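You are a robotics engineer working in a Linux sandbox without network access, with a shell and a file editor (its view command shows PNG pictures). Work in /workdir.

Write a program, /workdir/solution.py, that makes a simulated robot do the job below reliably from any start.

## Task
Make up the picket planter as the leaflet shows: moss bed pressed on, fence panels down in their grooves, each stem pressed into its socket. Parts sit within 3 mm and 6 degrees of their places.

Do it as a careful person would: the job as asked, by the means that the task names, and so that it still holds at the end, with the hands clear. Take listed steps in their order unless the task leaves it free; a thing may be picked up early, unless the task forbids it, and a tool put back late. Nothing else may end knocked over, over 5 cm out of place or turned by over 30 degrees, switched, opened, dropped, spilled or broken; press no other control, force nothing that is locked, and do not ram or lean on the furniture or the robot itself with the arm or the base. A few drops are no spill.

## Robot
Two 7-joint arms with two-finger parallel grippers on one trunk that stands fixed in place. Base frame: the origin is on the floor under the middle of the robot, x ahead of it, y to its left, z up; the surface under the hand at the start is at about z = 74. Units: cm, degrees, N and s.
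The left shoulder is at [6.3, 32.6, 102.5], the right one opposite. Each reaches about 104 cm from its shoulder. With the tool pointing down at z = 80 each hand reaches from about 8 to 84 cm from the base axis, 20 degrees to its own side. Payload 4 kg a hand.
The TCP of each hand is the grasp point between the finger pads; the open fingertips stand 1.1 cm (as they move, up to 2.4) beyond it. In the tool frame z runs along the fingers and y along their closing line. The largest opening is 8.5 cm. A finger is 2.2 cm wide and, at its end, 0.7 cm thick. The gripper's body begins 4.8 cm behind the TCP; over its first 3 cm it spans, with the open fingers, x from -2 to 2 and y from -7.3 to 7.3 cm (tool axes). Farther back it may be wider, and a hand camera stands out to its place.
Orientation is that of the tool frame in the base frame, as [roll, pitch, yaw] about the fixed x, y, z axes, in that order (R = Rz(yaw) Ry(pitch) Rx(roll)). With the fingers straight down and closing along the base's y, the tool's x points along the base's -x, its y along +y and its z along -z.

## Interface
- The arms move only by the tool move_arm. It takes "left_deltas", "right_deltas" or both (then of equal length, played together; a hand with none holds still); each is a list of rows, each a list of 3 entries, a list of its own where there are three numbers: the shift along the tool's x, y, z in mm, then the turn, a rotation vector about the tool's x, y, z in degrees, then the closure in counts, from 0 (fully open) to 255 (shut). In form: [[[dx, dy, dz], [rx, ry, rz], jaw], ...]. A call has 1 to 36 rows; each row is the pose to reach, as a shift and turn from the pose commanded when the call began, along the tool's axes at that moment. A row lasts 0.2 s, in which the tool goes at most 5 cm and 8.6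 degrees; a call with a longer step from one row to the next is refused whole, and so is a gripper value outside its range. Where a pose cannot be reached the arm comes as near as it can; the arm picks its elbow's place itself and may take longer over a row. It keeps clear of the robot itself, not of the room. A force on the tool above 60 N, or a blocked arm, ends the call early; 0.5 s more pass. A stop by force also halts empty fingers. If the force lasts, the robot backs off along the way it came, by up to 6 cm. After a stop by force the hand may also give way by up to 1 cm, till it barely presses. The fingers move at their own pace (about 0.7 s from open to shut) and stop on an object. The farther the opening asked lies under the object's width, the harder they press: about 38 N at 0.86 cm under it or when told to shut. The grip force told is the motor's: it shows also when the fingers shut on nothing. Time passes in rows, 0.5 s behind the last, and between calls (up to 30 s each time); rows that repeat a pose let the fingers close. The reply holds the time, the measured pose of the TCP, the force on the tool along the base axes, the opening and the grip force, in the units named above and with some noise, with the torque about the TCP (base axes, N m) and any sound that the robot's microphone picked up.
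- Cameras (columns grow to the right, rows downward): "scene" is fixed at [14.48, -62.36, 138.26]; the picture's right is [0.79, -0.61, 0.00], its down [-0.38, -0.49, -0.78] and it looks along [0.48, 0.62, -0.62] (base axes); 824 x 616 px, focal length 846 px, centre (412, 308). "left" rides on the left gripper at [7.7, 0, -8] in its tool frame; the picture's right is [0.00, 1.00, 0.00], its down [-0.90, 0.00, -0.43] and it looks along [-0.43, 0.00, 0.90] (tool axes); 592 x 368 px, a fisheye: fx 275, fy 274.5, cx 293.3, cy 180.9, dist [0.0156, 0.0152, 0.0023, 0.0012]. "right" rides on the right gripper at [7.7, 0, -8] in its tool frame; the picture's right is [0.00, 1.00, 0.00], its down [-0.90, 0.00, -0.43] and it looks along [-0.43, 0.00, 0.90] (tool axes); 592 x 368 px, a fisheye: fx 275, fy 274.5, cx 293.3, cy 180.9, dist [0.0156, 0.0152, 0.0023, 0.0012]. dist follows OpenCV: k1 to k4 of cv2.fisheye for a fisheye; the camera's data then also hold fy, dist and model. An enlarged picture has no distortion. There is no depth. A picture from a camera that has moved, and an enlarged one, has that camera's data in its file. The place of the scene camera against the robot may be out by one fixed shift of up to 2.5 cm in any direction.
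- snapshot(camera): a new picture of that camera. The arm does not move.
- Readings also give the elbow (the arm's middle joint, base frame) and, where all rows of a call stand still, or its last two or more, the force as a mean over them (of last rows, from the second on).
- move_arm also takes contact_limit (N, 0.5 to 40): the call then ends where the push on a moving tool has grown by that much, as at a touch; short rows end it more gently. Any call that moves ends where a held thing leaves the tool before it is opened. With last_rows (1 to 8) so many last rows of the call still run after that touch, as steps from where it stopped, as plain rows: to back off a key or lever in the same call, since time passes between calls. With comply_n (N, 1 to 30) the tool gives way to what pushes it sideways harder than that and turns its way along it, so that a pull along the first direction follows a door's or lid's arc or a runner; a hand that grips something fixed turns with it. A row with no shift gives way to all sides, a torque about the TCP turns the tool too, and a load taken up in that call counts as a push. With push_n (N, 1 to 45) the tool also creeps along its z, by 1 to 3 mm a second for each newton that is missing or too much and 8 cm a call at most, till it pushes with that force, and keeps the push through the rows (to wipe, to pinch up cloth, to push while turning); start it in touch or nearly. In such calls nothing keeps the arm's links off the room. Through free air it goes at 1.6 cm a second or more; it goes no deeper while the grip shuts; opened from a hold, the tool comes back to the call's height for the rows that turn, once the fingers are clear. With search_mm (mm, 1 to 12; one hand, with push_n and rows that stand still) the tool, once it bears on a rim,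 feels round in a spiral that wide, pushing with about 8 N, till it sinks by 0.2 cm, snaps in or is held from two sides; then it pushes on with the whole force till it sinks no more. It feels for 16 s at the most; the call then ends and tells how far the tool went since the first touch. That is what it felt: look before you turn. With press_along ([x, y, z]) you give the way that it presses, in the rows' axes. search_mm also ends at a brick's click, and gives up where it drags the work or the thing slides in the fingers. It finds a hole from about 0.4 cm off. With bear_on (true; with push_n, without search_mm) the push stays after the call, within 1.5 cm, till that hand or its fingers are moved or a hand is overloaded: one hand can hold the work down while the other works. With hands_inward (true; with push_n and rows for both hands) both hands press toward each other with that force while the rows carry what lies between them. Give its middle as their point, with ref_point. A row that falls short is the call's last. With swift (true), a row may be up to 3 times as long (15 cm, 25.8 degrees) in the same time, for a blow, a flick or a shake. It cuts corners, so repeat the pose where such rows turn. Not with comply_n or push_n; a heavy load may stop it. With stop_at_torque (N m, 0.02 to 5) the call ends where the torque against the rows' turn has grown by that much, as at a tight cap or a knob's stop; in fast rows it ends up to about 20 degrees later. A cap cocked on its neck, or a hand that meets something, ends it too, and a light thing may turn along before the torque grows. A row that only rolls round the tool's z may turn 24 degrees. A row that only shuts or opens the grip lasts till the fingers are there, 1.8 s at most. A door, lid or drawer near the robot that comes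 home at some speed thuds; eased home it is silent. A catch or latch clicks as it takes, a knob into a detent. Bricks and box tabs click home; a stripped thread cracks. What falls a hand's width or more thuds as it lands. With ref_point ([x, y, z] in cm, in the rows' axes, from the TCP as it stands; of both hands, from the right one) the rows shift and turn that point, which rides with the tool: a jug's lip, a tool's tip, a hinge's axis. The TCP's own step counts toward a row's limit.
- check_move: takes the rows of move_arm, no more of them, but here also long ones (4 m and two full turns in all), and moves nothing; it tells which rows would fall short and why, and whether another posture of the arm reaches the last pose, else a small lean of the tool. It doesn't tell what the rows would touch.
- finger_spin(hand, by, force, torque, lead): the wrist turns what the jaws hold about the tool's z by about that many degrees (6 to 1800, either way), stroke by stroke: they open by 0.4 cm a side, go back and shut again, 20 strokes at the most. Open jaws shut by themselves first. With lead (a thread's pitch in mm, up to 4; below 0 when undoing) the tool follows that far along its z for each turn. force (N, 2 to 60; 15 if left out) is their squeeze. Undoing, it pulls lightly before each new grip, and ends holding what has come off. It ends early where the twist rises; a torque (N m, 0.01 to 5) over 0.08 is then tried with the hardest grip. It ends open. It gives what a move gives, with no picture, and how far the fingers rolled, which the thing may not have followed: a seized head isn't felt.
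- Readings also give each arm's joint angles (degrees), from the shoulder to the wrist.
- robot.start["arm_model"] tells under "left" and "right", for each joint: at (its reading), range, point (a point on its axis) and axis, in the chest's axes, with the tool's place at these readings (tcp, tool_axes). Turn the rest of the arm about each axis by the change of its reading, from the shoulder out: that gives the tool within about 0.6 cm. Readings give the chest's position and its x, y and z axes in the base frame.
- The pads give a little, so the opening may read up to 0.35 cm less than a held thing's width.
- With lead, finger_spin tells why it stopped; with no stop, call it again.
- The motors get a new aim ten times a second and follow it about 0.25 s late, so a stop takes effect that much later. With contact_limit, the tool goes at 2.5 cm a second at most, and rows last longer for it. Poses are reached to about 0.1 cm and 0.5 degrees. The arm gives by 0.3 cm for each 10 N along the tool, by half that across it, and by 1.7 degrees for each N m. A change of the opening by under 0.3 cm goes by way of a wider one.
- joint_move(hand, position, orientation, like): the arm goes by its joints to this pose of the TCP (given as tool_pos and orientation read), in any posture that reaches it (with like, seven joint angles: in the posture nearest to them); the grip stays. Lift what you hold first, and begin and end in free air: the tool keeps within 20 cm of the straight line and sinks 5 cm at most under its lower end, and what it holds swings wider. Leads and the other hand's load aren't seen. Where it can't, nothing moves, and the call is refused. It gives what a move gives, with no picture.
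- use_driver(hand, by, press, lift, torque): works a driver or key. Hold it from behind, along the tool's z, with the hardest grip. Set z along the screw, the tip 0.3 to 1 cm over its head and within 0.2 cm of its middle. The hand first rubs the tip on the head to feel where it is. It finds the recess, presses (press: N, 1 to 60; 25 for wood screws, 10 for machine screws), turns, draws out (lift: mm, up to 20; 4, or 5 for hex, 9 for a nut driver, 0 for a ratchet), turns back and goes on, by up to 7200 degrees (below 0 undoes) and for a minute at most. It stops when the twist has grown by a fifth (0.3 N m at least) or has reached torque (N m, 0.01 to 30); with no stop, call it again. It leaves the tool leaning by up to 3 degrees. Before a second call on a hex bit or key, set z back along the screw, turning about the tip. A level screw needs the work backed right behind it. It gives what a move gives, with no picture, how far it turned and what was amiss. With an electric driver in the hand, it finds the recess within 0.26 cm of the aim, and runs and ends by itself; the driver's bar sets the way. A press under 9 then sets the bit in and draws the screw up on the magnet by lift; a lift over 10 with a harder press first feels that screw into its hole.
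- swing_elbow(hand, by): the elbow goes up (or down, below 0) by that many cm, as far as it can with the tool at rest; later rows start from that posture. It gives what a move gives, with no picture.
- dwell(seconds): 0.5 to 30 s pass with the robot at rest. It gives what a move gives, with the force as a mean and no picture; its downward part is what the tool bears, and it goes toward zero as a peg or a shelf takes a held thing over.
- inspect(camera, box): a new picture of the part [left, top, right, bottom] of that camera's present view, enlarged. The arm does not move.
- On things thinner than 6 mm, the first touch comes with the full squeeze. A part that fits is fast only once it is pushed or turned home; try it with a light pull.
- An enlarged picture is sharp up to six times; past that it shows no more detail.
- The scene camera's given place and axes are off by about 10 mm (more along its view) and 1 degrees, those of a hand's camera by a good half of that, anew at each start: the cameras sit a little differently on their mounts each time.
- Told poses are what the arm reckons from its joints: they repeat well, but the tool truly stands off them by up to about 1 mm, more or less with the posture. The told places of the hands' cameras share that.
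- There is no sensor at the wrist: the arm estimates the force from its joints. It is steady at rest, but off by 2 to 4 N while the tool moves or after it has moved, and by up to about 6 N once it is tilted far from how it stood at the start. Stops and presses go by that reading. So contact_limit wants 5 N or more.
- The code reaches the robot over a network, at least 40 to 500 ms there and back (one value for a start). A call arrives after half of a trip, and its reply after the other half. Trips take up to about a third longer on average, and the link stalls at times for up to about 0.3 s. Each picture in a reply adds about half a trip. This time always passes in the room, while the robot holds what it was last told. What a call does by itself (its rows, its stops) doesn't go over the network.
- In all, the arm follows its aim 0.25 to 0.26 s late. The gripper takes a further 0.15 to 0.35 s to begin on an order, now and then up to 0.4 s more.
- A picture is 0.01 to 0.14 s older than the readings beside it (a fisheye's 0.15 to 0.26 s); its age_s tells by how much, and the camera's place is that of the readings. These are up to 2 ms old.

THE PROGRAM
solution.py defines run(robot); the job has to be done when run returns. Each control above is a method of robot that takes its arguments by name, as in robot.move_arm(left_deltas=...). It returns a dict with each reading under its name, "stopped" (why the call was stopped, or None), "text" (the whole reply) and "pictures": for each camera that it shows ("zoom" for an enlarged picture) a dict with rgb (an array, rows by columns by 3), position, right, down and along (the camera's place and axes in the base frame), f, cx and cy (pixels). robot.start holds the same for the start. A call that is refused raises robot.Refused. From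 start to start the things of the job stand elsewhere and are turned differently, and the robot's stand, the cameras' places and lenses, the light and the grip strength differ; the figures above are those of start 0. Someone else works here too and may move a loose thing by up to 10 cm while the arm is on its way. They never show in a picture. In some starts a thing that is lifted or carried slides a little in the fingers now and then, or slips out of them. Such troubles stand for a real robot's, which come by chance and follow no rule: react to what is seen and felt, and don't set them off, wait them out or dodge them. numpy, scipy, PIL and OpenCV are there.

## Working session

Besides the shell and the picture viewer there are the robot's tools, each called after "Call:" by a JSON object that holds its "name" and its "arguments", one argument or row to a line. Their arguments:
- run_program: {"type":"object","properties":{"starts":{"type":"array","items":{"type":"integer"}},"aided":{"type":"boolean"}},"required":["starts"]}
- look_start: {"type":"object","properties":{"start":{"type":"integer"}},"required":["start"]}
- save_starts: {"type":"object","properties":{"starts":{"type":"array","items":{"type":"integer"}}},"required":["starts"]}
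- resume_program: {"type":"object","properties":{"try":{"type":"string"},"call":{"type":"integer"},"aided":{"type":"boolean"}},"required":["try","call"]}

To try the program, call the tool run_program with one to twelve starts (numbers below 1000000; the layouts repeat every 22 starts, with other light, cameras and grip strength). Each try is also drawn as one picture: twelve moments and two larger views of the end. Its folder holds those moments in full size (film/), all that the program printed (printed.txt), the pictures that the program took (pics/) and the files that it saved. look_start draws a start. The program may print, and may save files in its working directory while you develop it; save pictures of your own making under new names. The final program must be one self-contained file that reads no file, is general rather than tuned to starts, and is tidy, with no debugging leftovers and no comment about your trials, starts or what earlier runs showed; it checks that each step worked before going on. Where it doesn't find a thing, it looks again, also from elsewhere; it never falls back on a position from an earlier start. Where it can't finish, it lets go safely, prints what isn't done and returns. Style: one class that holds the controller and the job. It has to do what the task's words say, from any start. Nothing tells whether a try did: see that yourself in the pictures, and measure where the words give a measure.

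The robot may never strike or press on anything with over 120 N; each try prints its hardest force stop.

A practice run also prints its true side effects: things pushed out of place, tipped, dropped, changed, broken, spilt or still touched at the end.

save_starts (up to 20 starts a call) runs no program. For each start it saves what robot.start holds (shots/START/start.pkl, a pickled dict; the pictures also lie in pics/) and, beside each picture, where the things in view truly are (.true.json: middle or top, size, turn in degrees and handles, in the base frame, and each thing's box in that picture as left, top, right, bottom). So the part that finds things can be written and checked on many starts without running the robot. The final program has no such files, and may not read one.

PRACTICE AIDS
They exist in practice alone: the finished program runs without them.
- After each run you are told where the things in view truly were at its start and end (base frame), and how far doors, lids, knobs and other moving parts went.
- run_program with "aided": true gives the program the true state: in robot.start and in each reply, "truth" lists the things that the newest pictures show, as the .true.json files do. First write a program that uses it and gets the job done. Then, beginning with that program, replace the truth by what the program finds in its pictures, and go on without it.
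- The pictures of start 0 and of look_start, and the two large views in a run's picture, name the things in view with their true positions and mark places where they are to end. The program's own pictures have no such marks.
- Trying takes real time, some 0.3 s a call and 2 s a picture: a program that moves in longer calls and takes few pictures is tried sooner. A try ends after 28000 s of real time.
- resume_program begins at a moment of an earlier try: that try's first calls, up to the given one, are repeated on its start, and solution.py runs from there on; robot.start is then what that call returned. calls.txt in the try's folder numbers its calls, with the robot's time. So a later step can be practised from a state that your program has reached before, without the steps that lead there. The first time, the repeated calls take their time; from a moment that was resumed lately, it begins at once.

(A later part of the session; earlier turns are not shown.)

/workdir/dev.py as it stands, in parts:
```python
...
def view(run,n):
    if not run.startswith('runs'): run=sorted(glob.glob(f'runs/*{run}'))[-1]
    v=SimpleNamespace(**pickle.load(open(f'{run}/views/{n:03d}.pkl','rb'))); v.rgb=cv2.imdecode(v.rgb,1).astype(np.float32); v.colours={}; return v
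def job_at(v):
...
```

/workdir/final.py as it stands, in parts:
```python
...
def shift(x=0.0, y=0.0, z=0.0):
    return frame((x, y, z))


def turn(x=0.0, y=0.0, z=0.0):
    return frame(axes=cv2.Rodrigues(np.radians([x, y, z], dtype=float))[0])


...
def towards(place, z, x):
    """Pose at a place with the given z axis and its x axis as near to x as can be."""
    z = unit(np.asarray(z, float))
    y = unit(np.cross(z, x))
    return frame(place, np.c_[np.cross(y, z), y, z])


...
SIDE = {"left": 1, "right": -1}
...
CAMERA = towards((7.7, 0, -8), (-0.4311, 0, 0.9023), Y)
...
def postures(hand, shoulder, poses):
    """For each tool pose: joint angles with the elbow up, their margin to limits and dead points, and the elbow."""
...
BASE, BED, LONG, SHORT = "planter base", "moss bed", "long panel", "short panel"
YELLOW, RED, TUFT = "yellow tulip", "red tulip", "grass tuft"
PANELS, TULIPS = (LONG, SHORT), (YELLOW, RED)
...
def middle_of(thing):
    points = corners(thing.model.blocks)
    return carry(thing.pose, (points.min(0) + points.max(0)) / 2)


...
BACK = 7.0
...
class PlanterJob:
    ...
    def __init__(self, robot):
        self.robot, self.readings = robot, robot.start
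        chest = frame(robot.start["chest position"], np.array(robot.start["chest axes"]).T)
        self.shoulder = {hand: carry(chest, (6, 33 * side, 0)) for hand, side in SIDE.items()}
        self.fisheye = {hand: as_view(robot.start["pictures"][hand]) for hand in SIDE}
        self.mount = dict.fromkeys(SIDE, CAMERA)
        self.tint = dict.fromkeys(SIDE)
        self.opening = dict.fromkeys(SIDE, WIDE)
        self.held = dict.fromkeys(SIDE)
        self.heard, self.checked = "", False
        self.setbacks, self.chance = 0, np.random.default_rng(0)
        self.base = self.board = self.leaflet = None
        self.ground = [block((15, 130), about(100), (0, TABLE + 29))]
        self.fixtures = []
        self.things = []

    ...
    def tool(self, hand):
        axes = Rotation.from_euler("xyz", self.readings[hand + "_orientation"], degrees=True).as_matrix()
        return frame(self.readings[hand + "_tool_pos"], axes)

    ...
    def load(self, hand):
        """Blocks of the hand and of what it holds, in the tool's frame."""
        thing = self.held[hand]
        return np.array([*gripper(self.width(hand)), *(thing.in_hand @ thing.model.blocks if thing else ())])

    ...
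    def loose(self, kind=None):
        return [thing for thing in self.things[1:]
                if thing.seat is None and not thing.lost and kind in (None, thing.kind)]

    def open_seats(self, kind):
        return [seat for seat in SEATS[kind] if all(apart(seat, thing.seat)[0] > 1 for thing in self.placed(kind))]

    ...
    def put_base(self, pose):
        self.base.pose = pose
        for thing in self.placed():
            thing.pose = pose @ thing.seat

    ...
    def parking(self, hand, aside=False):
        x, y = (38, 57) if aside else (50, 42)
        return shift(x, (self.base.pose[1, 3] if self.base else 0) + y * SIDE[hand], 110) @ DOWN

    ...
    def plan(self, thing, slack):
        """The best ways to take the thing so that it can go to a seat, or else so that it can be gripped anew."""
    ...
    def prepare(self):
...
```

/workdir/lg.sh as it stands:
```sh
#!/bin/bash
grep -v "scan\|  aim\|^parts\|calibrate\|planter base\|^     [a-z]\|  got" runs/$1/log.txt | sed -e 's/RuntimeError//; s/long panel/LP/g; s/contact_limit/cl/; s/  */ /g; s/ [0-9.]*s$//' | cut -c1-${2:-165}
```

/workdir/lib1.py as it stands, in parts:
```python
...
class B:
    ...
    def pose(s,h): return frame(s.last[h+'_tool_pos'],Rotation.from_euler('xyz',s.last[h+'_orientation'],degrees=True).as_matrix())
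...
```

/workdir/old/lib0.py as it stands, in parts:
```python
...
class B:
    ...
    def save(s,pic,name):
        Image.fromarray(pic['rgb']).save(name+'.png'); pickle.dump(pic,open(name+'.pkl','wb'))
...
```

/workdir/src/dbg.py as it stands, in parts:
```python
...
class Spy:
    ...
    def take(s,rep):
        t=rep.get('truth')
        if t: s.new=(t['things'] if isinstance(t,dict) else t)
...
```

```bash
cd /workdir; ./lg.sh 024_start97 | sed -n '/grass tuft call/,$p' | head -70; echo; ./lg.sh 024_start102 | sed -n '/grass tuft call/,$p' | head -90
```

```text
== grass tuft call 261 t=641.1 cpu 42
 fit [58, 59] r [0.79 0.69] moved [0.45 1.91] grass tuft [ 54.72 -30.39 76.17] yaw 18.6 tilt 83.2 true d=[-0.02 0.09 0.13] yaw 109.0 tilt 83
 fit [60, 61] r [0.76 0.79] moved [0.19 1.24] grass tuft [ 71.15 -38.22 76.4 ] yaw -130.5 tilt 83.1 true d=[ 0.05 -0.08 -0.1 ] yaw -40.0 tilt 83
 pick right merit 116.2 at [2.06 0. 4.03] w 1.27 cost 11.0 z [ 0.26 0.59 -0.76] x [0.65 0.48 0.59] call 272
 fit [62] r [0.81] moved [0.06 0.23] grass tuft [ 71.15 -38.26 76.4 ] yaw -130.7 tilt 83.1 true d=[ 0.05 -0.04 -0.1 ] yaw -40.0 tilt 83
 shut 1.25 [2.9, -1.5, -0.1]
 laid grass tuft [ 73.51 -38.08 76.5 ] yaw -120.3 tilt 82.2 true d=[ 0.29 -0.12 -0.2 ] yaw -27.0 tilt 83 call 282
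== grass tuft call 282 t=695.3 cpu 49
 fit [63, 64] r [0.83 0.85] moved [0.2 0.84] grass tuft [ 54.8 -30.4 76.36] yaw 18.7 tilt 83.2 true d=[-0.1 0.1 -0.06] yaw 109.0 tilt 83
 fit [65, 66] r [0.84 0.8 ] moved [0.06 2.92] grass tuft [ 73.73 -38.2 76.37] yaw -117.5 tilt 83.1 true d=[ 0.07 -0. -0.07] yaw -27.0 tilt 83
 pick right merit 56.2 at [1.56 0. 4.16] w 1.27 cost 3.5 z [ 0.35 0.66 -0.67] x [0.3 0.6 0.74] call 292
 fit [67] r [0.81] moved [0.05 0.34] grass tuft [ 73.71 -38.23 76.37] yaw -117.2 tilt 83.1 true d=[ 0.09 0.03 -0.07] yaw -27.0 tilt 83
 shut 1.27 [-0.1, -1.0, -0.1]
 meas [68, 69] [0.79 0.49 0.59 0.97 0.82 0.96] grip [ 0.09 -0.03 -0.1 0.67 -1.03 -0.09] base [ 0.03 -0.19 -0.05] w [ 0.09 -0.13 -0.02]
 off [-0. 0.16 7.05] [ 1.18 -0.51 -0.19] true d=[-0.02 0.25 0. ] yaw -180.0 tilt 1
 #306 move_arm None ['heard: snap']
 #306 move r True {'step': 0.07, 'cl': 13} left [-0.06 0.02 -0.57] 0.5 F [-0.8, -1.5, 12.5] w 1.27 
 pressed right [ 0. -7.05 3.6 ] z [-0.01 0.56 -0.83] heard: snap
== grass tuft call 309 t=766.3 cpu 58
 fit [70, 71] r [0.84 0.81] moved [0.16 1.31] grass tuft [ 54.66 -30.41 76.3 ] yaw 18.6 tilt 83.0 true d=[0.04 0.11 0. ] yaw 109.0 tilt 83
 pick right merit 88.3 at [2.09 0. 7.8 ] w 2.6 cost 31.4 z [ 0.04 0.26 -0.96] x [-0.94 -0.32 -0.12] call 318
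 fit [72] r [0.86] moved [0.03 0.05] grass tuft [ 54.68 -30.43 76.3 ] yaw 18.6 tilt 83.0 true d=[0.02 0.13 0. ] yaw 109.0 tilt 83
 shut 2.95 [1.3, 0.5, -1.4]
 laid grass tuft [ 69.38 -14.35 76.43] yaw 90.2 tilt 82.1 true d=[ 0.32 0.15 -0.13] yaw 178.0 tilt 83 call 328
== grass tuft call 328 t=827.5 cpu 65
 fit [73, 74] r [0.79 0.63] moved [0.19 2.81] grass tuft [ 69.72 -14.26 76.2 ] yaw 87.8 tilt 83.4 true d=[-0.02 0.06 0.1 ] yaw 178.0 tilt 83
 pick left merit 46.6 at [1.86 0. 4.16] w 1.27 cost 12.5 z [-0.04 -0.75 -0.66] x [-0.01 -0.66 0.75] call 336
 fit [75] l [0.71] moved [0.09 0.09] grass tuft [ 69.64 -14.3 76.2 ] yaw 87.9 tilt 83.4 true d=[0.06 0.1 0.1 ] yaw 178.0 tilt 83
 shut 1.27 [-0.1, 2.0, -1.3]
 meas [76, 77] [0.86 0.51 0.34 0.82 0.87 0.8 ] grip [ 0.08 -0.07 -0.05 -0.42 -1.82 1.24] base [-0.1 0.17 -0.08] w [-0.09 -0.02 -0.1 ]
 off [ 0.05 -0.13 7.05] [-1.79 -0.83 -0.85] true d=[ 0.13 -0.1 0.08] yaw -1.0 tilt 0
 #350 move_arm None ['heard: snap']
 #350 move l True {'step': 0.07, 'cl': 13} left [-0.05 0.01 -0.54] 0.5 F [-0.8, 0.5, 9.7] w 1.27 
 pressed left [-0. 7.05 3.6 ] z [ 0. -0.55 -0.83] heard: snap
== red tulip call 353 t=901.4 cpu 72
 pick right merit 113.7 at [ 0. 0. 12.] w 2.52 cost -40.0 z [ 0. -0. -1.] x [1. 0. 0.] call 356
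 fit [78] r [0.79] moved [0.14 0.05] red tulip [ 63.08 -34.52 81.7 ] yaw -0.0 tilt 0.0 true d=[-0.08 0.02 0. ] yaw -90.0 tilt 0
 shut 2.65 [-0.9, 0.0, 0.5]
 meas [79, 80] [0.78 0.65 0.86 0.8 0.82 0.98] grip [-0.06 0.04 0.07 -0.08 0.01 -0.11] base [ 0.07 -0.06 0.02] w [-0.05 -0.03 -0. ]
 off [-0.11 0.02 6.79] [ 0.03 -0.11 0.31] true d=[0.04 0.08 0.08] yaw -90.0 tilt 0
 #369 move_arm None ['heard: snap']
 #369 move r True {'step': 0.07, 'cl': 13} left [-0.07 0.02 -0.56] 0.3 F [-0.2, -0.6, 11.5] w 2.65 
 pressed right [ 0. -11.75 3.6 ] z [-0.01 0. -1. ] heard: snap
== red tulip call 372 t=952.1 cpu 77
 pick right merit 113.8 at [ 0. 0. 12.] w 2.52 cost -40.0 z [ 0. -0. -1.] x [1. 0. 0.] call 375
 fit [81] r [0.8] moved [0.24 0.45] red tulip [ 52.57 -41.06 81.7 ] yaw -0.5 tilt 0.0 true d=[-0.07 0.06 0. ] yaw -90.0 tilt 0
 shut 2.65 [0.7, -0.8, -0.7]
 meas [82, 83] [0.74 0.67 0.87 0.66 0.89 0.98] grip [-0.02 0.01 -0.01 0.22 0.03 -0.17] base [0.05 0.02 0.04] w [ 0.02 -0.04 0.01]
 off [-0.11 0.01 7.09] [ 0.52 -0.23 0.46] true d=[-0.04 0.02 0.04] yaw -89.0 tilt 1
 #389 move_arm None ['heard: snap']
 #389 move r True {'step': 0.07, 'cl': 13} left [-0.08 -0. -0.59] 0.1 F [-1.1, -2.1, 8.0] w 2.65 
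 pressed right [ 0. 11.75 3.6 ] z [-0. -0.01 -1. ] heard: snap
== None call 392 t=1004.8 cpu 81
 fit [84, 85] l [0.62 0.68] moved [0.15 0.36] red tulip [56.98 1.7 85.07] yaw 0.4 tilt 0.3 true d=[0.02 0.1 0.03] yaw -90.0 tilt 0
 fit [84, 85] l [0.59 0.57] moved [0.18 0.46] yellow tulip [57. -7.73 85.66] yaw 90.3 tilt 0.4 true d=[0. 0.13 0.04] yaw -90.0 tilt 0
 fit [84, 85] l [0.68 0.76] moved [0.17 1.41] grass tuft [56.92 -3.08 83.67] yaw 90.1 tilt 1.4 true d=[0.08 0.18 0.13] yaw 0.0 tilt 0
 fit [84, 85] l [0.86 0.73] moved [0.13 0.49] LP [60.61 -2.5 79.82] yaw -89.4 tilt 0.2 true d=[-0.01 0.1 -0.12] yaw -90.0 tilt 0
 fit [84, 85] l [0.8 0.88] moved [0.18 0.63] LP [53.36 -2.47 79.78] yaw -90.0 tilt 0.6 true d=[ 0.04 0.07 -0.08] yaw -90.0 tilt 0
 fit [84, 85] l [0.95 0.81] moved [0.2 0.7] short panel [56.9 5.14 79.8 ] yaw -179.6 tilt 0.7 true d=[-0. 0.06 -0.1 ] yaw 1.0 tilt 0
 fit [86, 87] r [0.66 0.74] moved [0.16 0.63] red tulip [ 56.98 -21.75 85.07] yaw 0.3 tilt 0.6 true d=[0.12 0.05 0.03] yaw -90.0 tilt 0
 fit [86, 87] r [0.65 0.67] moved [0.19 0.59] yellow tulip [ 56.94 -12.3 85.68] yaw -0.3 tilt 0.3 true d=[0.06 0. 0.02] yaw -91.0 tilt 0
 fit [86, 87] r [0.81 0.64] moved [0.2 0.83] grass tuft [ 56.98 -16.99 83.8 ] yaw -89.9 tilt 0.8 true d=[ 0.02 -0.01 0. ] yaw -179.0 tilt 0
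 fit [86, 87] r [0.7 0.77] moved [0.12 0.32] LP [ 60.61 -17.59 79.83] yaw -89.9 tilt 0.3 true d=[ 0.09 -0.01 -0.13] yaw -90.0 tilt 0
 fit [86, 87] r [0.77 0.76] moved [0.2 0.31] LP [ 53.33 -17.63 79.88] yaw -89.7 tilt 0.3 true d=[ 0.07 0.03 -0.18] yaw -90.0 tilt 0
 fit [86, 87] r [0.74 0.98] moved [0.12 0.74] short panel [ 57.04 -25.19 79.86] yaw -179.2 tilt 0.5 true d=[ 0.06 -0.01 -0.16] yaw 1.0 tilt 0
end calls 407 views 87 t 1039.9 cpu 83.908253025

== grass tuft call 264 t=706.5 cpu 44
 fit [60, 61] r [0.71 0.7 ] moved [0.13 3.64] grass tuft [52.98 -5.9 76.22] yaw 113.0 tilt 83.3 true d=[ 0.12 -0.1 0.08] yaw -157.0 tilt 83
 pick right merit 96.8 at [1.37 0. 9.34] w 2.6 cost 27.6 z [ 0.2 -0.51 -0.84] x [ 0.34 -0.76 0.55] call 272
 fit [62] r [0.8] moved [0.39 0.09] grass tuft [53.14 -6.25 76.22] yaw 112.9 tilt 83.3 true d=[-0.04 0.25 0.08] yaw -157.0 tilt 83
 shut 3.08 [-1.6, -0.1, 0.4]
 laid grass tuft [74.24 -9.13 76.51] yaw -90.3 tilt 82.2 true d=[-0.14 -0.27 -0.21] yaw -1.0 tilt 83 call 283
== grass tuft call 283 t=765.5 cpu 50
 fit [63, 64] r [0.79 0.77] moved [0.28 1.43] grass tuft [74.01 -9.23 76.21] yaw -91.2 tilt 83.3 true d=[ 0.09 -0.17 0.09] yaw -1.0 tilt 83
 pick right merit 44.2 at [1.86 0. 4.16] w 1.27 cost 12.5 z [ 0.02 0.75 -0.67] x [0.01 0.67 0.75] call 289
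 fit [65] r [0.74] moved [0.06 0.01] grass tuft [73.97 -9.19 76.21] yaw -91.2 tilt 83.3 true d=[ 0.13 -0.21 0.09] yaw -1.0 tilt 83
 shut 1.28 [0.0, -4.4, 2.6]
 meas [66, 67] [0.75 0.66 0.61 0.87 0.86 0.89] grip [ 0.1 0.01 -0.26 -0.15 -1.18 -0.08] base [ 0.03 -0.12 -0.09] w [-0.09 -0.1 -0.1 ]
 off [-0.03 0.07 7.21] [ 1.3 0.39 -0.01] true d=[0. 0.16 0. ] yaw -180.0 tilt 1
 #304 move_arm None ['heard: snap']
 #304 move r True {'step': 0.07, 'cl': 13} left [ 0.03 -0.01 -0.62] 0.3 F [-5.6, -3.9, 14.4] w 1.28 
 pressed right [ 0. -7.05 3.6 ] z [ 0. 0.55 -0.83] heard: snap
== grass tuft call 307 t=832.4 cpu 56
 fit [68, 69] r [0.55 0.67] moved [0.52 2.49] grass tuft [ 87.13 -18.67 75.01] yaw 48.8 tilt 83.0 true d=[-0.03 -0.13 0.09] yaw 119.0 tilt 83
 pick right merit 103.4 at [2.38 0. 1.46] w 1.27 cost 24.7 z [ 0.32 0.32 -0.89] x [-0.58 -0.68 -0.45] call 316
 fit [70] r [0.68] moved [0.33 2.14] grass tuft [ 86.93 -18.88 75.01] yaw 50.9 tilt 83.0 true d=[0.17 0.08 0.09] yaw 119.0 tilt 83
 shut 1.24 [-0.6, -3.0, 3.4]
 laid grass tuft [74.27 -1.35 76.36] yaw 89.9 tilt 82.1 true d=[ 0.13 0.15 -0.06] yaw 157.0 tilt 83 call 326
== grass tuft call 326 t=896.5 cpu 62
 fit [71, 72] r [0.72 0.54] moved [0.36 2.78] grass tuft [74.29 -1.13 76.07] yaw 87.4 tilt 83.1 true d=[ 0.11 -0.07 0.23] yaw 157.0 tilt 83
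 pick left merit 46.6 at [1.86 0. 4.16] w 1.27 cost 12.5 z [-0.03 -0.74 -0.67] x [-0.04 -0.67 0.74] call 334
 fit [73] l [0.79] moved [0.28 1.17] grass tuft [74.44 -1.27 76.07] yaw 88.5 tilt 83.1 true d=[-0.04 0.07 0.23] yaw 157.0 tilt 83
 shut 1.28 [4.1, 0.6, -0.3]
 meas [74, 75] [0.82 0.66 0.64 0.95 0.86 0.72] grip [ 0.17 0.01 -0.46 -0.1 0.69 -0.1 ] base [0.12 0.21 0.11] w [0.01 0.02 0. ]
 off [-0.12 0.2 7. ] [0.66 0.04 0. ] true d=[-0.09 -0.05 -0.1 ] yaw -73.0 tilt 1
 #348 move_arm None ['heard: snap']
 #348 move l True {'step': 0.07, 'cl': 13} left [ 0. 0.04 -0.75] 0.5 F [-0.9, 0.4, 13.6] w 1.28 
 pressed left [-0. 7.05 3.6 ] z [ 0. -0.59 -0.81] heard: snap
== red tulip call 351 t=977.6 cpu 69
 pick right merit 113.8 at [ 0. 0. 12.] w 2.52 cost -40.0 z [ 0. -0. -1.] x [1. 0. 0.] call 354
 fit [76] r [0.84] moved [0.16 0.46] red tulip [ 68.12 -29.48 81.7 ] yaw -0.5 tilt 0.0 true d=[-0.12 -0.02 -0. ] yaw -90.0 tilt 0
 shut 2.64 [-0.4, -3.0, -0.1]
 meas [77, 78] [0.75 0.65 0.82 0.84 0.58 1. ] grip [ 0.05 0.03 -0.04 -0.29 -0.28 -0.3 ] base [ 0.01 -0.14 -0.03] w [ 0.07 0.02 -0.03]
 off [-0.03 0.03 6.98] [-0.59 0.58 0.37] true d=[-0.11 -0.05 -0. ] yaw -89.0 tilt 1
 #371 move_arm None ['heard: snap']
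 #371 move r True {'step': 0.07, 'cl': 13} left [-0.07 0. -0.59] 0.4 F [-1.2, -2.9, 10.8] w 2.64 
 pressed right [ 0. -11.75 3.6 ] z [ 0.02 0.02 -1. ] heard: snap
== red tulip call 374 t=1039.1 cpu 73
 pick right merit 108.9 at [-0.34 0. 11.95] w 2.52 cost -35.0 z [ 0.18 0.18 -0.97] x [0.68 0.68 0.26] call 377
 fit [79] r [0.75] moved [0.14 0.35] red tulip [ 57.49 -35.91 81.7 ] yaw 0.3 tilt 0.0 true d=[ 0.01 -0.09 0. ] yaw -90.0 tilt 0
 shut 2.6 [0.4, -3.5, 1.8]
 meas [80, 81] [0.74 0.54 0.58 0.88 0.84 0.94] grip [ 0.03 -0.03 -0.18 0.21 0.06 -1.86] base [-0.13 0.08 0. ] w [-0.07 0.05 0. ]
 off [-0.03 -0.08 6.96] [-0.16 -0.24 2.13] true d=[ 0.05 -0.08 -0.08] yaw -98.0 tilt 1
 #390 move_arm None ['heard: snap']
 #390 move r True {'step': 0.07, 'cl': 13} left [ 0.01 -0.06 -0.7 ] 0.2 F [-1.6, -3.5, 12.5] w 2.52 
 pressed right [ 0. 11.75 3.6 ] z [ 0.19 0.18 -0.96] heard: snap
== None call 393 t=1096.2 cpu 77
 fit [82, 83] l [0.56 0.65] moved [0.1 0.73] red tulip [62.03 6.8 85.17] yaw 44.7 tilt 0.6 true d=[-0.03 -0. -0.07] yaw -101.0 tilt 0
 fit [82, 83] l [0.39 0.57] moved [0.12 0.49] yellow tulip [62.11 -2.6 85.85] yaw 89.7 tilt 0.3 true d=[-0.11 0. -0.15] yaw -90.0 tilt 0
 fit [82, 83] l [0.64 0.79] moved [0.25 2.13] grass tuft [62.07 2.16 84.01] yaw 90.5 tilt 2.1 true d=[-0.07 -0.06 -0.11] yaw -73.0 tilt 0
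 fit [82, 83] l [0.79 0.72] moved [0.1 0.45] LP [58.53 2.68 79.89] yaw 90.3 tilt 0.4 true d=[-0.03 0.02 -0.19] yaw 90.0 tilt 0
 fit [82, 83] l [0.74 0.74] moved [0.08 0.48] LP [65.65 2.67 79.98] yaw 90.3 tilt 0.4 true d=[-0.05 0.03 -0.28] yaw 90.0 tilt 0
 fit [82, 83] l [0.65 0.99] moved [0.09 0.11] short panel [62.02 10.21 79.9 ] yaw 0.0 tilt 0.1 true d=[-0.02 -0.01 -0.2 ] yaw 0.0 tilt 0
 fit [84, 85] r [0.68 0.73] moved [0.27 0.68] red tulip [ 61.95 -16.58 85.03] yaw 0.0 tilt 0.7 true d=[ 0.15 -0.12 0.07] yaw -89.0 tilt 0
 fit [84, 85] r [0.55 0.64] moved [0.26 0.4 ] yellow tulip [61.94 -7.11 85.62] yaw -0.3 tilt 0.1 true d=[ 0.06 -0.19 0.08] yaw -92.0 tilt 0
 fit [84, 85] r [0.7 0.68] moved [0.34 0.28] grass tuft [ 61.92 -11.79 83.61] yaw -90.1 tilt 0.2 true d=[ 0.08 -0.21 0.19] yaw -180.0 tilt 1
 fit [84, 85] r [0.74 0.75] moved [0.24 0.52] LP [ 65.56 -12.35 79.77] yaw -90.1 tilt 0.5 true d=[ 0.04 -0.15 -0.07] yaw -90.0 tilt 0
 fit [84, 85] r [0.75 0.82] moved [0.26 0.74] LP [ 58.27 -12.41 79.82] yaw 90.4 tilt 0.7 true d=[ 0.13 -0.19 -0.12] yaw -90.0 tilt 0
 fit [84, 85] r [0.75 0.81] moved [0.34 0.91] short panel [ 61.75 -19.98 79.98] yaw -179.2 tilt 0.6 true d=[ 0.35 -0.22 -0.28] yaw 0.0 tilt 0
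end calls 408 views 85 t 1131.6 cpu 79.801045816
```

```bash
cd /workdir; cat > t18.py <<'E'
exec(open('dev.py').read())
for run in sorted(glob.glob('runs/02[0-4]_*')):
    if not os.path.exists(run+'/views/020.pkl'): continue
    v=view(run,20); j=job_at(v)
    tul=[t for t in j.things if t.kind in TULIPS]
    H=[f for f in j.fixtures if abs(norm(f[:3,0])-8.6)<.01]
    print(run,[np.round(inv(j.board)@f[:,3],1)[:2].tolist() for f in H],[np.round(inv(j.board)@t.pose[:,3],1)[:2].tolist() for t in tul])
E
OMP_NUM_THREADS=1 python t18.py
```

```text
runs/020_start75 [[-8.6, -30.8], [1.8, -30.8]] [[-8.6, -30.8], [1.8, -24.4], [-8.6, -37.2], [1.8, -30.8]]
runs/020_start76 [[-8.6, -30.8], [2.2, -30.8]] [[-8.6, -30.8], [1.8, -24.0], [-8.2, -37.2], [2.2, -30.8]]
runs/020_start77 [[-8.6, -30.8], [1.8, -30.8]] [[-8.6, -30.8], [1.8, -24.4], [-8.6, -37.6], [1.8, -30.8]]
runs/020_start78 [[-8.6, -30.8], [1.8, -30.8]] [[-8.6, -30.8], [1.8, -24.4], [1.8, -30.8], [-8.6, -37.6]]
runs/020_start79 [[-8.6, -30.8], [1.8, -30.8]] [[1.8, -24.4], [-8.6, -30.8], [-8.6, -37.2], [1.8, -30.8]]
runs/020_start80 [[-8.6, -30.8], [1.8, -30.8]] [[-8.6, -30.8], [1.8, -24.4], [-8.6, -37.2], [1.8, -30.8]]
runs/020_start81 [[-8.6, -30.8], [1.8, -30.8]] [[-8.6, -30.8], [1.8, -24.4], [-8.6, -37.6], [1.8, -30.8]]
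runs/020_start82 [] []
runs/021_start76 [[-8.6, -30.8], [2.2, -30.8]] [[-8.6, -30.8], [1.8, -24.0], [-8.2, -37.2], [2.2, -30.8]]
runs/021_start78 [[-8.2, -30.8], [2.2, -30.8]] [[-8.2, -30.8], [2.2, -24.4], [2.2, -30.8], [-8.2, -37.6]]
runs/021_start81 [[-8.6, -30.8], [1.8, -30.8]] [[-8.6, -30.8], [1.8, -24.4], [1.8, -30.8], [-8.6, -37.6]]
runs/022_start83 [[-8.2, -30.8], [1.8, -30.8]] [[-8.2, -30.8], [2.2, -24.4], [-8.6, -37.6], [1.8, -30.8]]
runs/022_start84 [[-8.2, -30.8], [2.2, -30.8]] [[-8.2, -30.8], [2.2, -24.4], [2.2, -30.8], [-8.2, -37.6]]
runs/022_start85 [[-8.2, -30.8], [1.8, -30.8]] [[-8.2, -30.8], [2.2, -24.4], [-8.2, -37.6], [1.8, -30.8]]
runs/022_start86 [[-8.6, -30.8], [1.8, -30.8]] [[-8.6, -30.8], [1.8, -24.4], [1.8, -30.8], [-8.6, -37.2]]
runs/022_start87 [[-8.2, -31.2], [1.8, -31.2]] [[-8.2, -31.2], [2.2, -24.8], [-8.2, -37.6], [1.8, -31.2]]
runs/022_start88 [[-8.2, -30.8], [1.8, -30.8]] [[-8.2, -30.8], [2.2, -24.4], [-8.6, -37.6], [1.8, -30.8]]
runs/022_start89 [[-8.6, -31.2], [2.2, -31.2]] [[-8.6, -31.2], [1.8, -24.8], [-8.2, -37.6], [2.2, -31.2]]
runs/022_start90 [[-8.2, -30.8], [2.2, -30.8]] [[-8.2, -30.8], [2.2, -24.4], [-8.2, -37.6], [2.2, -30.8]]
runs/022_start91 [[-8.6, -30.8], [1.8, -30.8]] [[1.8, -24.4], [-8.6, -30.8], [1.8, -30.8], [-8.6, -37.2]]
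runs/022_start92 [[-8.6, -30.8], [2.2, -30.8]] [[-8.6, -30.8], [1.8, -24.0], [-8.2, -37.2], [2.2, -30.8]]
runs/024_start102 [[-8.6, -30.8], [1.8, -30.8]] [[-8.6, -30.8], [1.8, -24.4], [-8.2, -37.2], [1.8, -30.8]]
runs/024_start97 [[-8.6, -30.8], [1.8, -30.8]] [[1.8, -24.4], [-8.6, -30.8], [1.8, -30.8], [-8.6, -37.2]]
```

```bash
cd /workdir; ls runs/023_start97/pics | head -50 | tr '\n' ' '; cat runs/023_start97/pics/007_left.json | head -c 600; echo; cat fake.py | head -80
```

```text
000_left.json 000_left.png 000_right.json 000_right.png 000_scene.json 000_scene.png 010_left.json 010_left.png 014_right.json 014_right.png 021_zoom.json 021_zoom.png 024_zoom.json 024_zoom.png 031_zoom.json 031_zoom.png 034_zoom.json 034_zoom.png 039_left.json 039_left.png 043_left.json 043_left.png 047_left.json 047_left.png 051_left.json 051_left.png 054_left.json 054_left.png 062_right.json 062_right.png 066_right.json 066_right.png 070_right.json 070_right.png 073_right.json 073_right.png 077_right.json 077_right.png 082_zoom.json 082_zoom.png 084_zoom.json 084_zoom.png 089_zoom.json 089_zoom.png 100_zoom.json 100_zoom.png 101_zoom.json 101_zoom.png 121_zoom.json 121_zoom.png 
from dev import *
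class Fake(PlanterJob):
    def __init__(s,n,verbose=False,seed=0):
        s.verbose=verbose; T=truth(n); s.t=0; s.calls=0; s.notes=[]; s.rng=np.random.default_rng(n+100*seed)
        start=pickle.load(open('shots/0/start.pkl','rb'))
        class R: pass
        r=R(); r.start=start; r.Refused=KeyError; super().__init__(r); s.readings=dict(start); s.readings['stopped']=None; s.T=T; s.n=n; s.seed=seed
    def put(s,hand,pose):
        q,m,e=postures(hand,s.shoulder[hand],pose[None]); R=s.readings
        R[hand+'_tool_pos']=pose[:3,3].copy(); R[hand+'_orientation']=Rotation.from_matrix(pose[:3,:3]).as_euler('xyz',degrees=True); R[hand+'_elbow']=e[0]; R[hand+'_joint angles']=q[0]
        w=s.opening[hand]
        if w==SHUT: w=s.held[hand].grip.width if s.held[hand] else s.want
        R[hand+'_gripper_width']=w; R['text']='heard: snap'; s.take_readings(R); return m[0]
    want=0
    def command(s,hand,steps,**o):
        d=norm(np.diff(np.r_[[[0,0,0]],np.array(steps)[:,:3,3]],axis=0),axis=1)
        s.t+=(np.maximum(d/2.5,.2).sum() if o else .2*len(steps))+.65; s.calls+=1
        assert len(steps)<=36 and d.max()<5
        s.put(hand,s.tool(hand)@steps[-1])
    def swing(s,hand,goal): s.put(hand,goal); s.t+=5
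    def look(s,hand,points=None): s.t+=.1; return SimpleNamespace(hand=hand)
    def fit_thing(s,thing,views,guesses,spread,*a,**k): return thing.pose,np.ones(len(views))
    def measure(s,hand,seat,leeway): s.t+=1; return s.base.pose@seat
    def press(s,hand,goal,force): s.move(hand,s.bring(hand,goal)); s.t+=5
    def grasp(s,thing,w):
        s.want=w.grip.width; s.notes.append(f"{thing.kind[0]}{w.hand[0].upper()}{w.merit:.0f}")
        if s.verbose: g=thing.pose@w.take@w.grip.tool; print(round(s.t),thing.kind,thing.pose[:3,3],w.hand,round(w.merit),g[:3,2],'w',w.grip.width,'cost',w.grip.cost)
        super().grasp(thing,w)
    def lay_down(s,hand): s.notes[-1]+='*'; super().lay_down(hand)
    def find_again(s,views):
        for t in s.things: t.lost=False
    def shove(s,t):
        r=super().shove(t); s.notes.append(f'shove{int(r)}'); return r
    def follow_base(s,views): pass
    def pass_on(s,hand): s.notes[-1]+='>'; super().pass_on(hand)
    def survey(s,*a): s.t+=70
    def aim_camera(s,hand,points,sides,*a,**k):
        super().aim_camera(hand,points,sides,*a,**k); eye=(s.tool(hand)@CAMERA)[:3,3]; d=eye-points.mean(0)
        h=screened(points,eye,np.array([*s.fixtures,*s.standing(a[0] if a else None),*s.arm(OTHER[hand],empty=True)])).mean()
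        if s.verbose: print('    aim',hand[0],unit(d),round(norm(d)),'side',round((np.array(sides)@unit(d)).max(),2),'hidden',round(h,2))
        if s.held[OTHER[hand]]: s.notes[-1]+=f"({(np.array(sides)@unit(d)).max()*10:.0f},{h*10:.0f})"
    def prepare(s):
        seen=[]; L=None
        b=[t for t in s.T if t['name']=='planter base'][0]['centre']; B=shift(b[0],b[1],75.2)
        s.base=new_thing(BASE,B); s.things=[s.base]
        for t in s.T:
            c=np.array(t['centre']); nm=t['name']
            if any(nm==a and norm(c-p)<1 for a,p in seen): continue
            seen.append((nm,c))
            if 'leaflet' in nm: L=shift(c[0],c[1],74)@turn(z=t['yaw']+90)@shift(-9.65)
            elif nm==BED: s.things.append(new_thing(BED,shift(c[0],c[1],75.2)@turn(z=(t['yaw']+180)%180-90)))
            elif 'panel' in nm: s.things.append(new_thing(LONG if 'long' in nm else SHORT,shift(c[0],c[1],75.2)))
            elif 'tulip' in nm: s.things.append(new_thing(nm,shift(c[0],c[1],75.4)))
            elif nm==TUFT: s.things.append(new_thing(nm,shift(*c)@turn(z=t['yaw']-90)@turn(y=t['tilt'])@turn(z=180)@shift(z=-4.95)))
        if L is None: L=B@shift(s.rng.uniform(27,30),s.rng.uniform(-5,12),-1.2)@turn(z=s.rng.uniform(-8,8))
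        s.board=B@shift(4); s.set_room(L) if hasattr(s,'set_room') else None
        s.ground=[block((0,150),about(150),(0,TABLE)),s.board@BOARD_TOP]
        LF=pickle.load(open('LF.pkl','rb')).get(s.n%22); s.leaflet=LF[s.seed%len(LF)] if LF else L@turn(y=LEAFLET_LEAN)
        s.fixtures=[s.leaflet@block((-.5,5),about(21.7),(0,31))]+[shift(*s.board[:2,3])@block(about(80),(70*side,90*side),(0,200)) for side in(-1,1)]
        s.fixtures+=[B@shift(x,-31)@block(about(1.3),about(8.6),(0,1.6)) for x in(6,-4.5)]+[t.pose@block(about(1.9),about(1.15),(0,1.6)) for t in s.things if t.kind in(LONG,SHORT)]
        for h in SIDE: s.put(h,s.parking(h))
        s.t=130
    def advance(s,*a):
        try: super().advance(*a)
        except RuntimeError as e:
            s.notes.append(f'[{e}]')
            if s.verbose: import traceback; traceback.print_exc()
            raise
def one(n):
    import io,contextlib
    t=time.time(); j=Fake(n)
    try:
        with contextlib.redirect_stdout(io.StringIO()): j.run()
    except RuntimeError as e: j.notes.append(f'<<{e}>>')
    return f"{n} {len(j.placed())} t={j.t:.0f} cpu={time.time()-t:.0f} "+' '.join(j.notes)
if __name__=='__main__':
    if len(sys.argv)>1: j=Fake(int(sys.argv[1]),True); j.run(); print(j.t,j.notes)
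    else:
        from multiprocessing import Pool
        for l in Pool(2).imap(one,range(22)): print(l,flush=True)cat: runs/023_start97/pics/007_left.json: No such file or directory
```

```bash
cd /workdir; cat runs/023_start97/pics/010_left.json; echo; cat runs/023_start97/pics/021_zoom.json; cat > replay.py <<'E'
from dev import *
def pic(path):
    d=json.load(open(path[:-4]+'.json')); d['rgb']=np.array(Image.open(path).convert('RGB')); return d
class Replay(PlanterJob):
    """runs prepare() on the pictures of a try"""
    def __init__(s,run):
        fs=sorted(glob.glob(run+'/pics/*.png'),key=lambda f:int(os.path.basename(f).split('_')[0]))
        start=pickle.load(open('shots/0/start.pkl','rb')); start=dict(start); start['pictures']={h:pic(f'{run}/pics/000_{h}.png') for h in SIDE}
        s.queue=[f for f in fs if '/000_' not in f]
        class R:
            Refused=KeyError
            def snapshot(r,camera): return {'pictures':{camera:pic(s.queue.pop(0))}}
            def inspect(r,camera,box): return {'pictures':{'zoom':pic(s.queue.pop(0))}}
        r=R(); r.start=start; super().__init__(r); s.readings=dict(start)
    def put(s,hand,pose):
        s.readings[hand+'_tool_pos']=pose[:3,3].copy(); s.readings[hand+'_orientation']=Rotation.from_matrix(pose[:3,:3]).as_euler('xyz',degrees=True)
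    def swing(s,hand,goal): s.put(hand,goal)
    def set_fingers(s,hand,o): s.opening[hand]=o; s.readings[hand+'_gripper_width']=o
    def look(s,hand,points=None):
        if points is None:
            p=pic(s.queue[0]); s.put(hand,towards(p['position'],p['along'],p['right'])@inv(CAMERA))
        return super().look(hand,points)
    def survey(s,*a): s.views=super().survey(*a); return s.views
    def fix_base(s,*a,**k): pass
if __name__=='__main__':
  for run in sys.argv[1:]:
    j=Replay(run); j.prepare()
    H=[f for f in j.fixtures if abs(norm(f[:3,0])-8.6)<.01]
    print(run,j.board[:3,3],[np.round(inv(j.board)@f[:,3],1)[:2].tolist() for f in H],[np.round(inv(j.board)@t.pose[:,3],1)[:2].tolist() for t in j.things if t.kind in TULIPS])
E
OMP_NUM_THREADS=1 python replay.py runs/023_start97 runs/023_start102
```

```text
{"position": [44.99, 20.05, 122.7], "right": [0.0023, -1.0, 0.001], "down": [-0.999, -0.0023, -0.0445], "along": [0.0445, -0.001, -0.999], "f": 275.0, "cx": 293.3, "cy": 180.9, "fy": 274.5, "dist": [0.0156, 0.0152, 0.0023, 0.0012], "model": "fisheye", "age_s": 0.177}
{"position": [57.68, 31.77, 118.01], "right": [-0.0017, -1.0, 0.0017], "down": [-0.9028, 0.0023, 0.43], "along": [-0.43, -0.0007, -0.9028], "f": 1679.1, "cx": 297.7, "cy": -116.9, "age_s": 0.2}runs/023_start97 [60.9 -9.7 75.2] [[-8.2, -31.2], [2.2, -31.2]] [[2.2, -24.8], [-8.2, -31.2], [-8.2, -37.6], [2.2, -31.2]]
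runs/023_start102 [66.2 -5.2 75.2] [[-8.6, -30.8], [1.8, -30.8]] [[-8.6, -30.8], [1.8, -24.4], [-8.6, -37.6], [1.8, -30.8]]
```

```bash
cd /workdir; cat > t19.py <<'E'
from replay import *
run='runs/023_start97'
j=Replay(run); j.prepare()
for t in j.things:
    if t.kind in(BED,LONG,SHORT,YELLOW): t.seat=j.open_seats(t.kind)[0]
j.put_base(shift(57,-10,75.2))
for h in SIDE: j.put(h,j.parking(h)); j.readings[h+'_elbow']=postures(h,j.shoulder[h],j.parking(h)[None])[2][0]
t=min(j.loose(TUFT),key=lambda t:t.pose[0,3])
print(middle_of(t),t.pose[:3,2])
for n in(334,425,491,557,624,687,754):
    p=pic(f'{run}/pics/{n}_zoom.png'); cam=towards(p['position'],p['along'],p['right']); print(n,cam[:3,3],cam[:3,2],cam[:3,0],p['cx'],p['cy'],p['f'])
for c,yaw in(((54.7,-30.3,76.3),18.6),((55.1,-31.8,76.3),5)):
  t.pose=shift(*c)@turn(z=yaw)@turn(y=83)@turn(z=180)@shift(z=-4.95)
  for slack in(0,.25,.5):
    for w in j.plan(t,slack):
        g=t.pose@w.take@w.grip.tool
        print(slack,w.hand,round(w.merit),w.grip.width,w.grip.tool[:3,3],'cost',round(w.grip.cost,1),'z',g[:3,2],'cam',(g@shift(z=-BACK)@CAMERA)[:3,3])
E
OMP_NUM_THREADS=1 python t19.py
```

```text
[ 55.01 -30.13  76.37] [0.93 0.34 0.14]
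334 [ 36.34 -33.96  82.5 ] [ 0.94  0.2  -0.29] [-0.28  0.92 -0.26] 302.6 349.9 971.7
425 [ 36.46 -30.71  82.99] [ 0.95 -0.03 -0.3 ] [-0.06  0.96 -0.27] 293.3 343.5 909.3
491 [ 36.53 -30.38  82.98] [ 0.95 -0.02 -0.3 ] [-0.04  0.98 -0.21] 289.5 351.6 919.5
557 [ 36.51 -29.89  82.92] [ 0.95 -0.05 -0.3 ] [-0.04  0.96 -0.29] 284.1 351.6 919.5
624 [ 37.41 -29.49  84.26] [ 0.91 -0.11 -0.39] [ 0.04  0.98 -0.19] 291.5 345.0 902.4
687 [ 36.54 -30.81  82.83] [ 0.95 -0.04 -0.3 ] [ 0.    0.99 -0.13] 291.4 351.4 920.2
754 [ 46.3  -33.3   93.12] [ 0.46  0.07 -0.89] [0.02 1.   0.09] 290.7 293.9 746.7
0.5 left 91 2.0 [2.36 0.   3.57] cost 32.7 z [ 0.5  -0.09 -0.86] cam [ 39.09 -31.78  87.87]
0.5 left 90 2.0 [2.27 0.   2.84] cost 36.1 z [ 0.75  0.04 -0.66] cam [ 36.39 -34.06  82.59]
0.5 right 89 2.6 [2.09 0.   7.8 ] cost 31.4 z [ 0.03  0.28 -0.96] cam [ 49.64 -36.67  92.1 ]
0.5 right 84 2.0 [2.36 0.   3.57] cost 32.7 z [ 0.43  0.14 -0.89] cam [ 40.17 -35.19  88.34]
0.5 left 90 2.0 [2.27 0.   2.84] cost 36.1 z [ 0.74 -0.13 -0.66] cam [ 36.42 -31.15  82.59]
0.5 right 75 0.67 [2.37 0.   0.54] cost 44.7 z [-0.22 -0.02 -0.97] cam [ 46.34 -32.57  94.47]
0.5 right 75 0.67 [2.38 0.   0.54] cost 44.7 z [-0.22 -0.02 -0.97] cam [ 46.34 -32.57  94.47]
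```

```bash
cd /workdir; python3 -c "
from PIL import Image, ImageDraw
import glob,os
names=sorted(int(os.path.basename(f).split('_')[0]) for f in glob.glob('runs/023_start102/pics/*_zoom.png'))
print(names)
names=[n for n in names if n>=400][:35]
out=Image.new('RGB',(7*230,5*200))
for i,n in enumerate(names):
    im=Image.open(f'runs/023_start102/pics/{n}_zoom.png').convert('RGB'); im.thumbnail((230,200)); ImageDraw.Draw(im).text((3,3),str(n),fill=(255,255,0))
    out.paste(im,(i%7*230,i//7*200))
out.save('v/a.png')
"
```

```text
[21, 25, 32, 36, 85, 87, 91, 100, 101, 114, 122, 123, 130, 131, 141, 149, 150, 156, 157, 167, 175, 176, 180, 181, 190, 198, 199, 204, 205, 215, 223, 224, 228, 229, 240, 248, 249, 256, 257, 268, 275, 276, 289, 297, 298, 309, 311, 315, 328, 330, 334, 342, 343, 345, 346, 358, 360, 365, 377, 380, 384, 392, 393, 408, 416, 417, 428, 436, 437, 439, 440, 449, 450, 460, 461, 463, 464, 479, 480, 533, 535, 537, 539, 541, 544, 548, 561, 563, 608, 610, 613, 615, 618, 620, 623, 631, 632, 643, 645, 691, 693, 696, 698, 701, 703]
```

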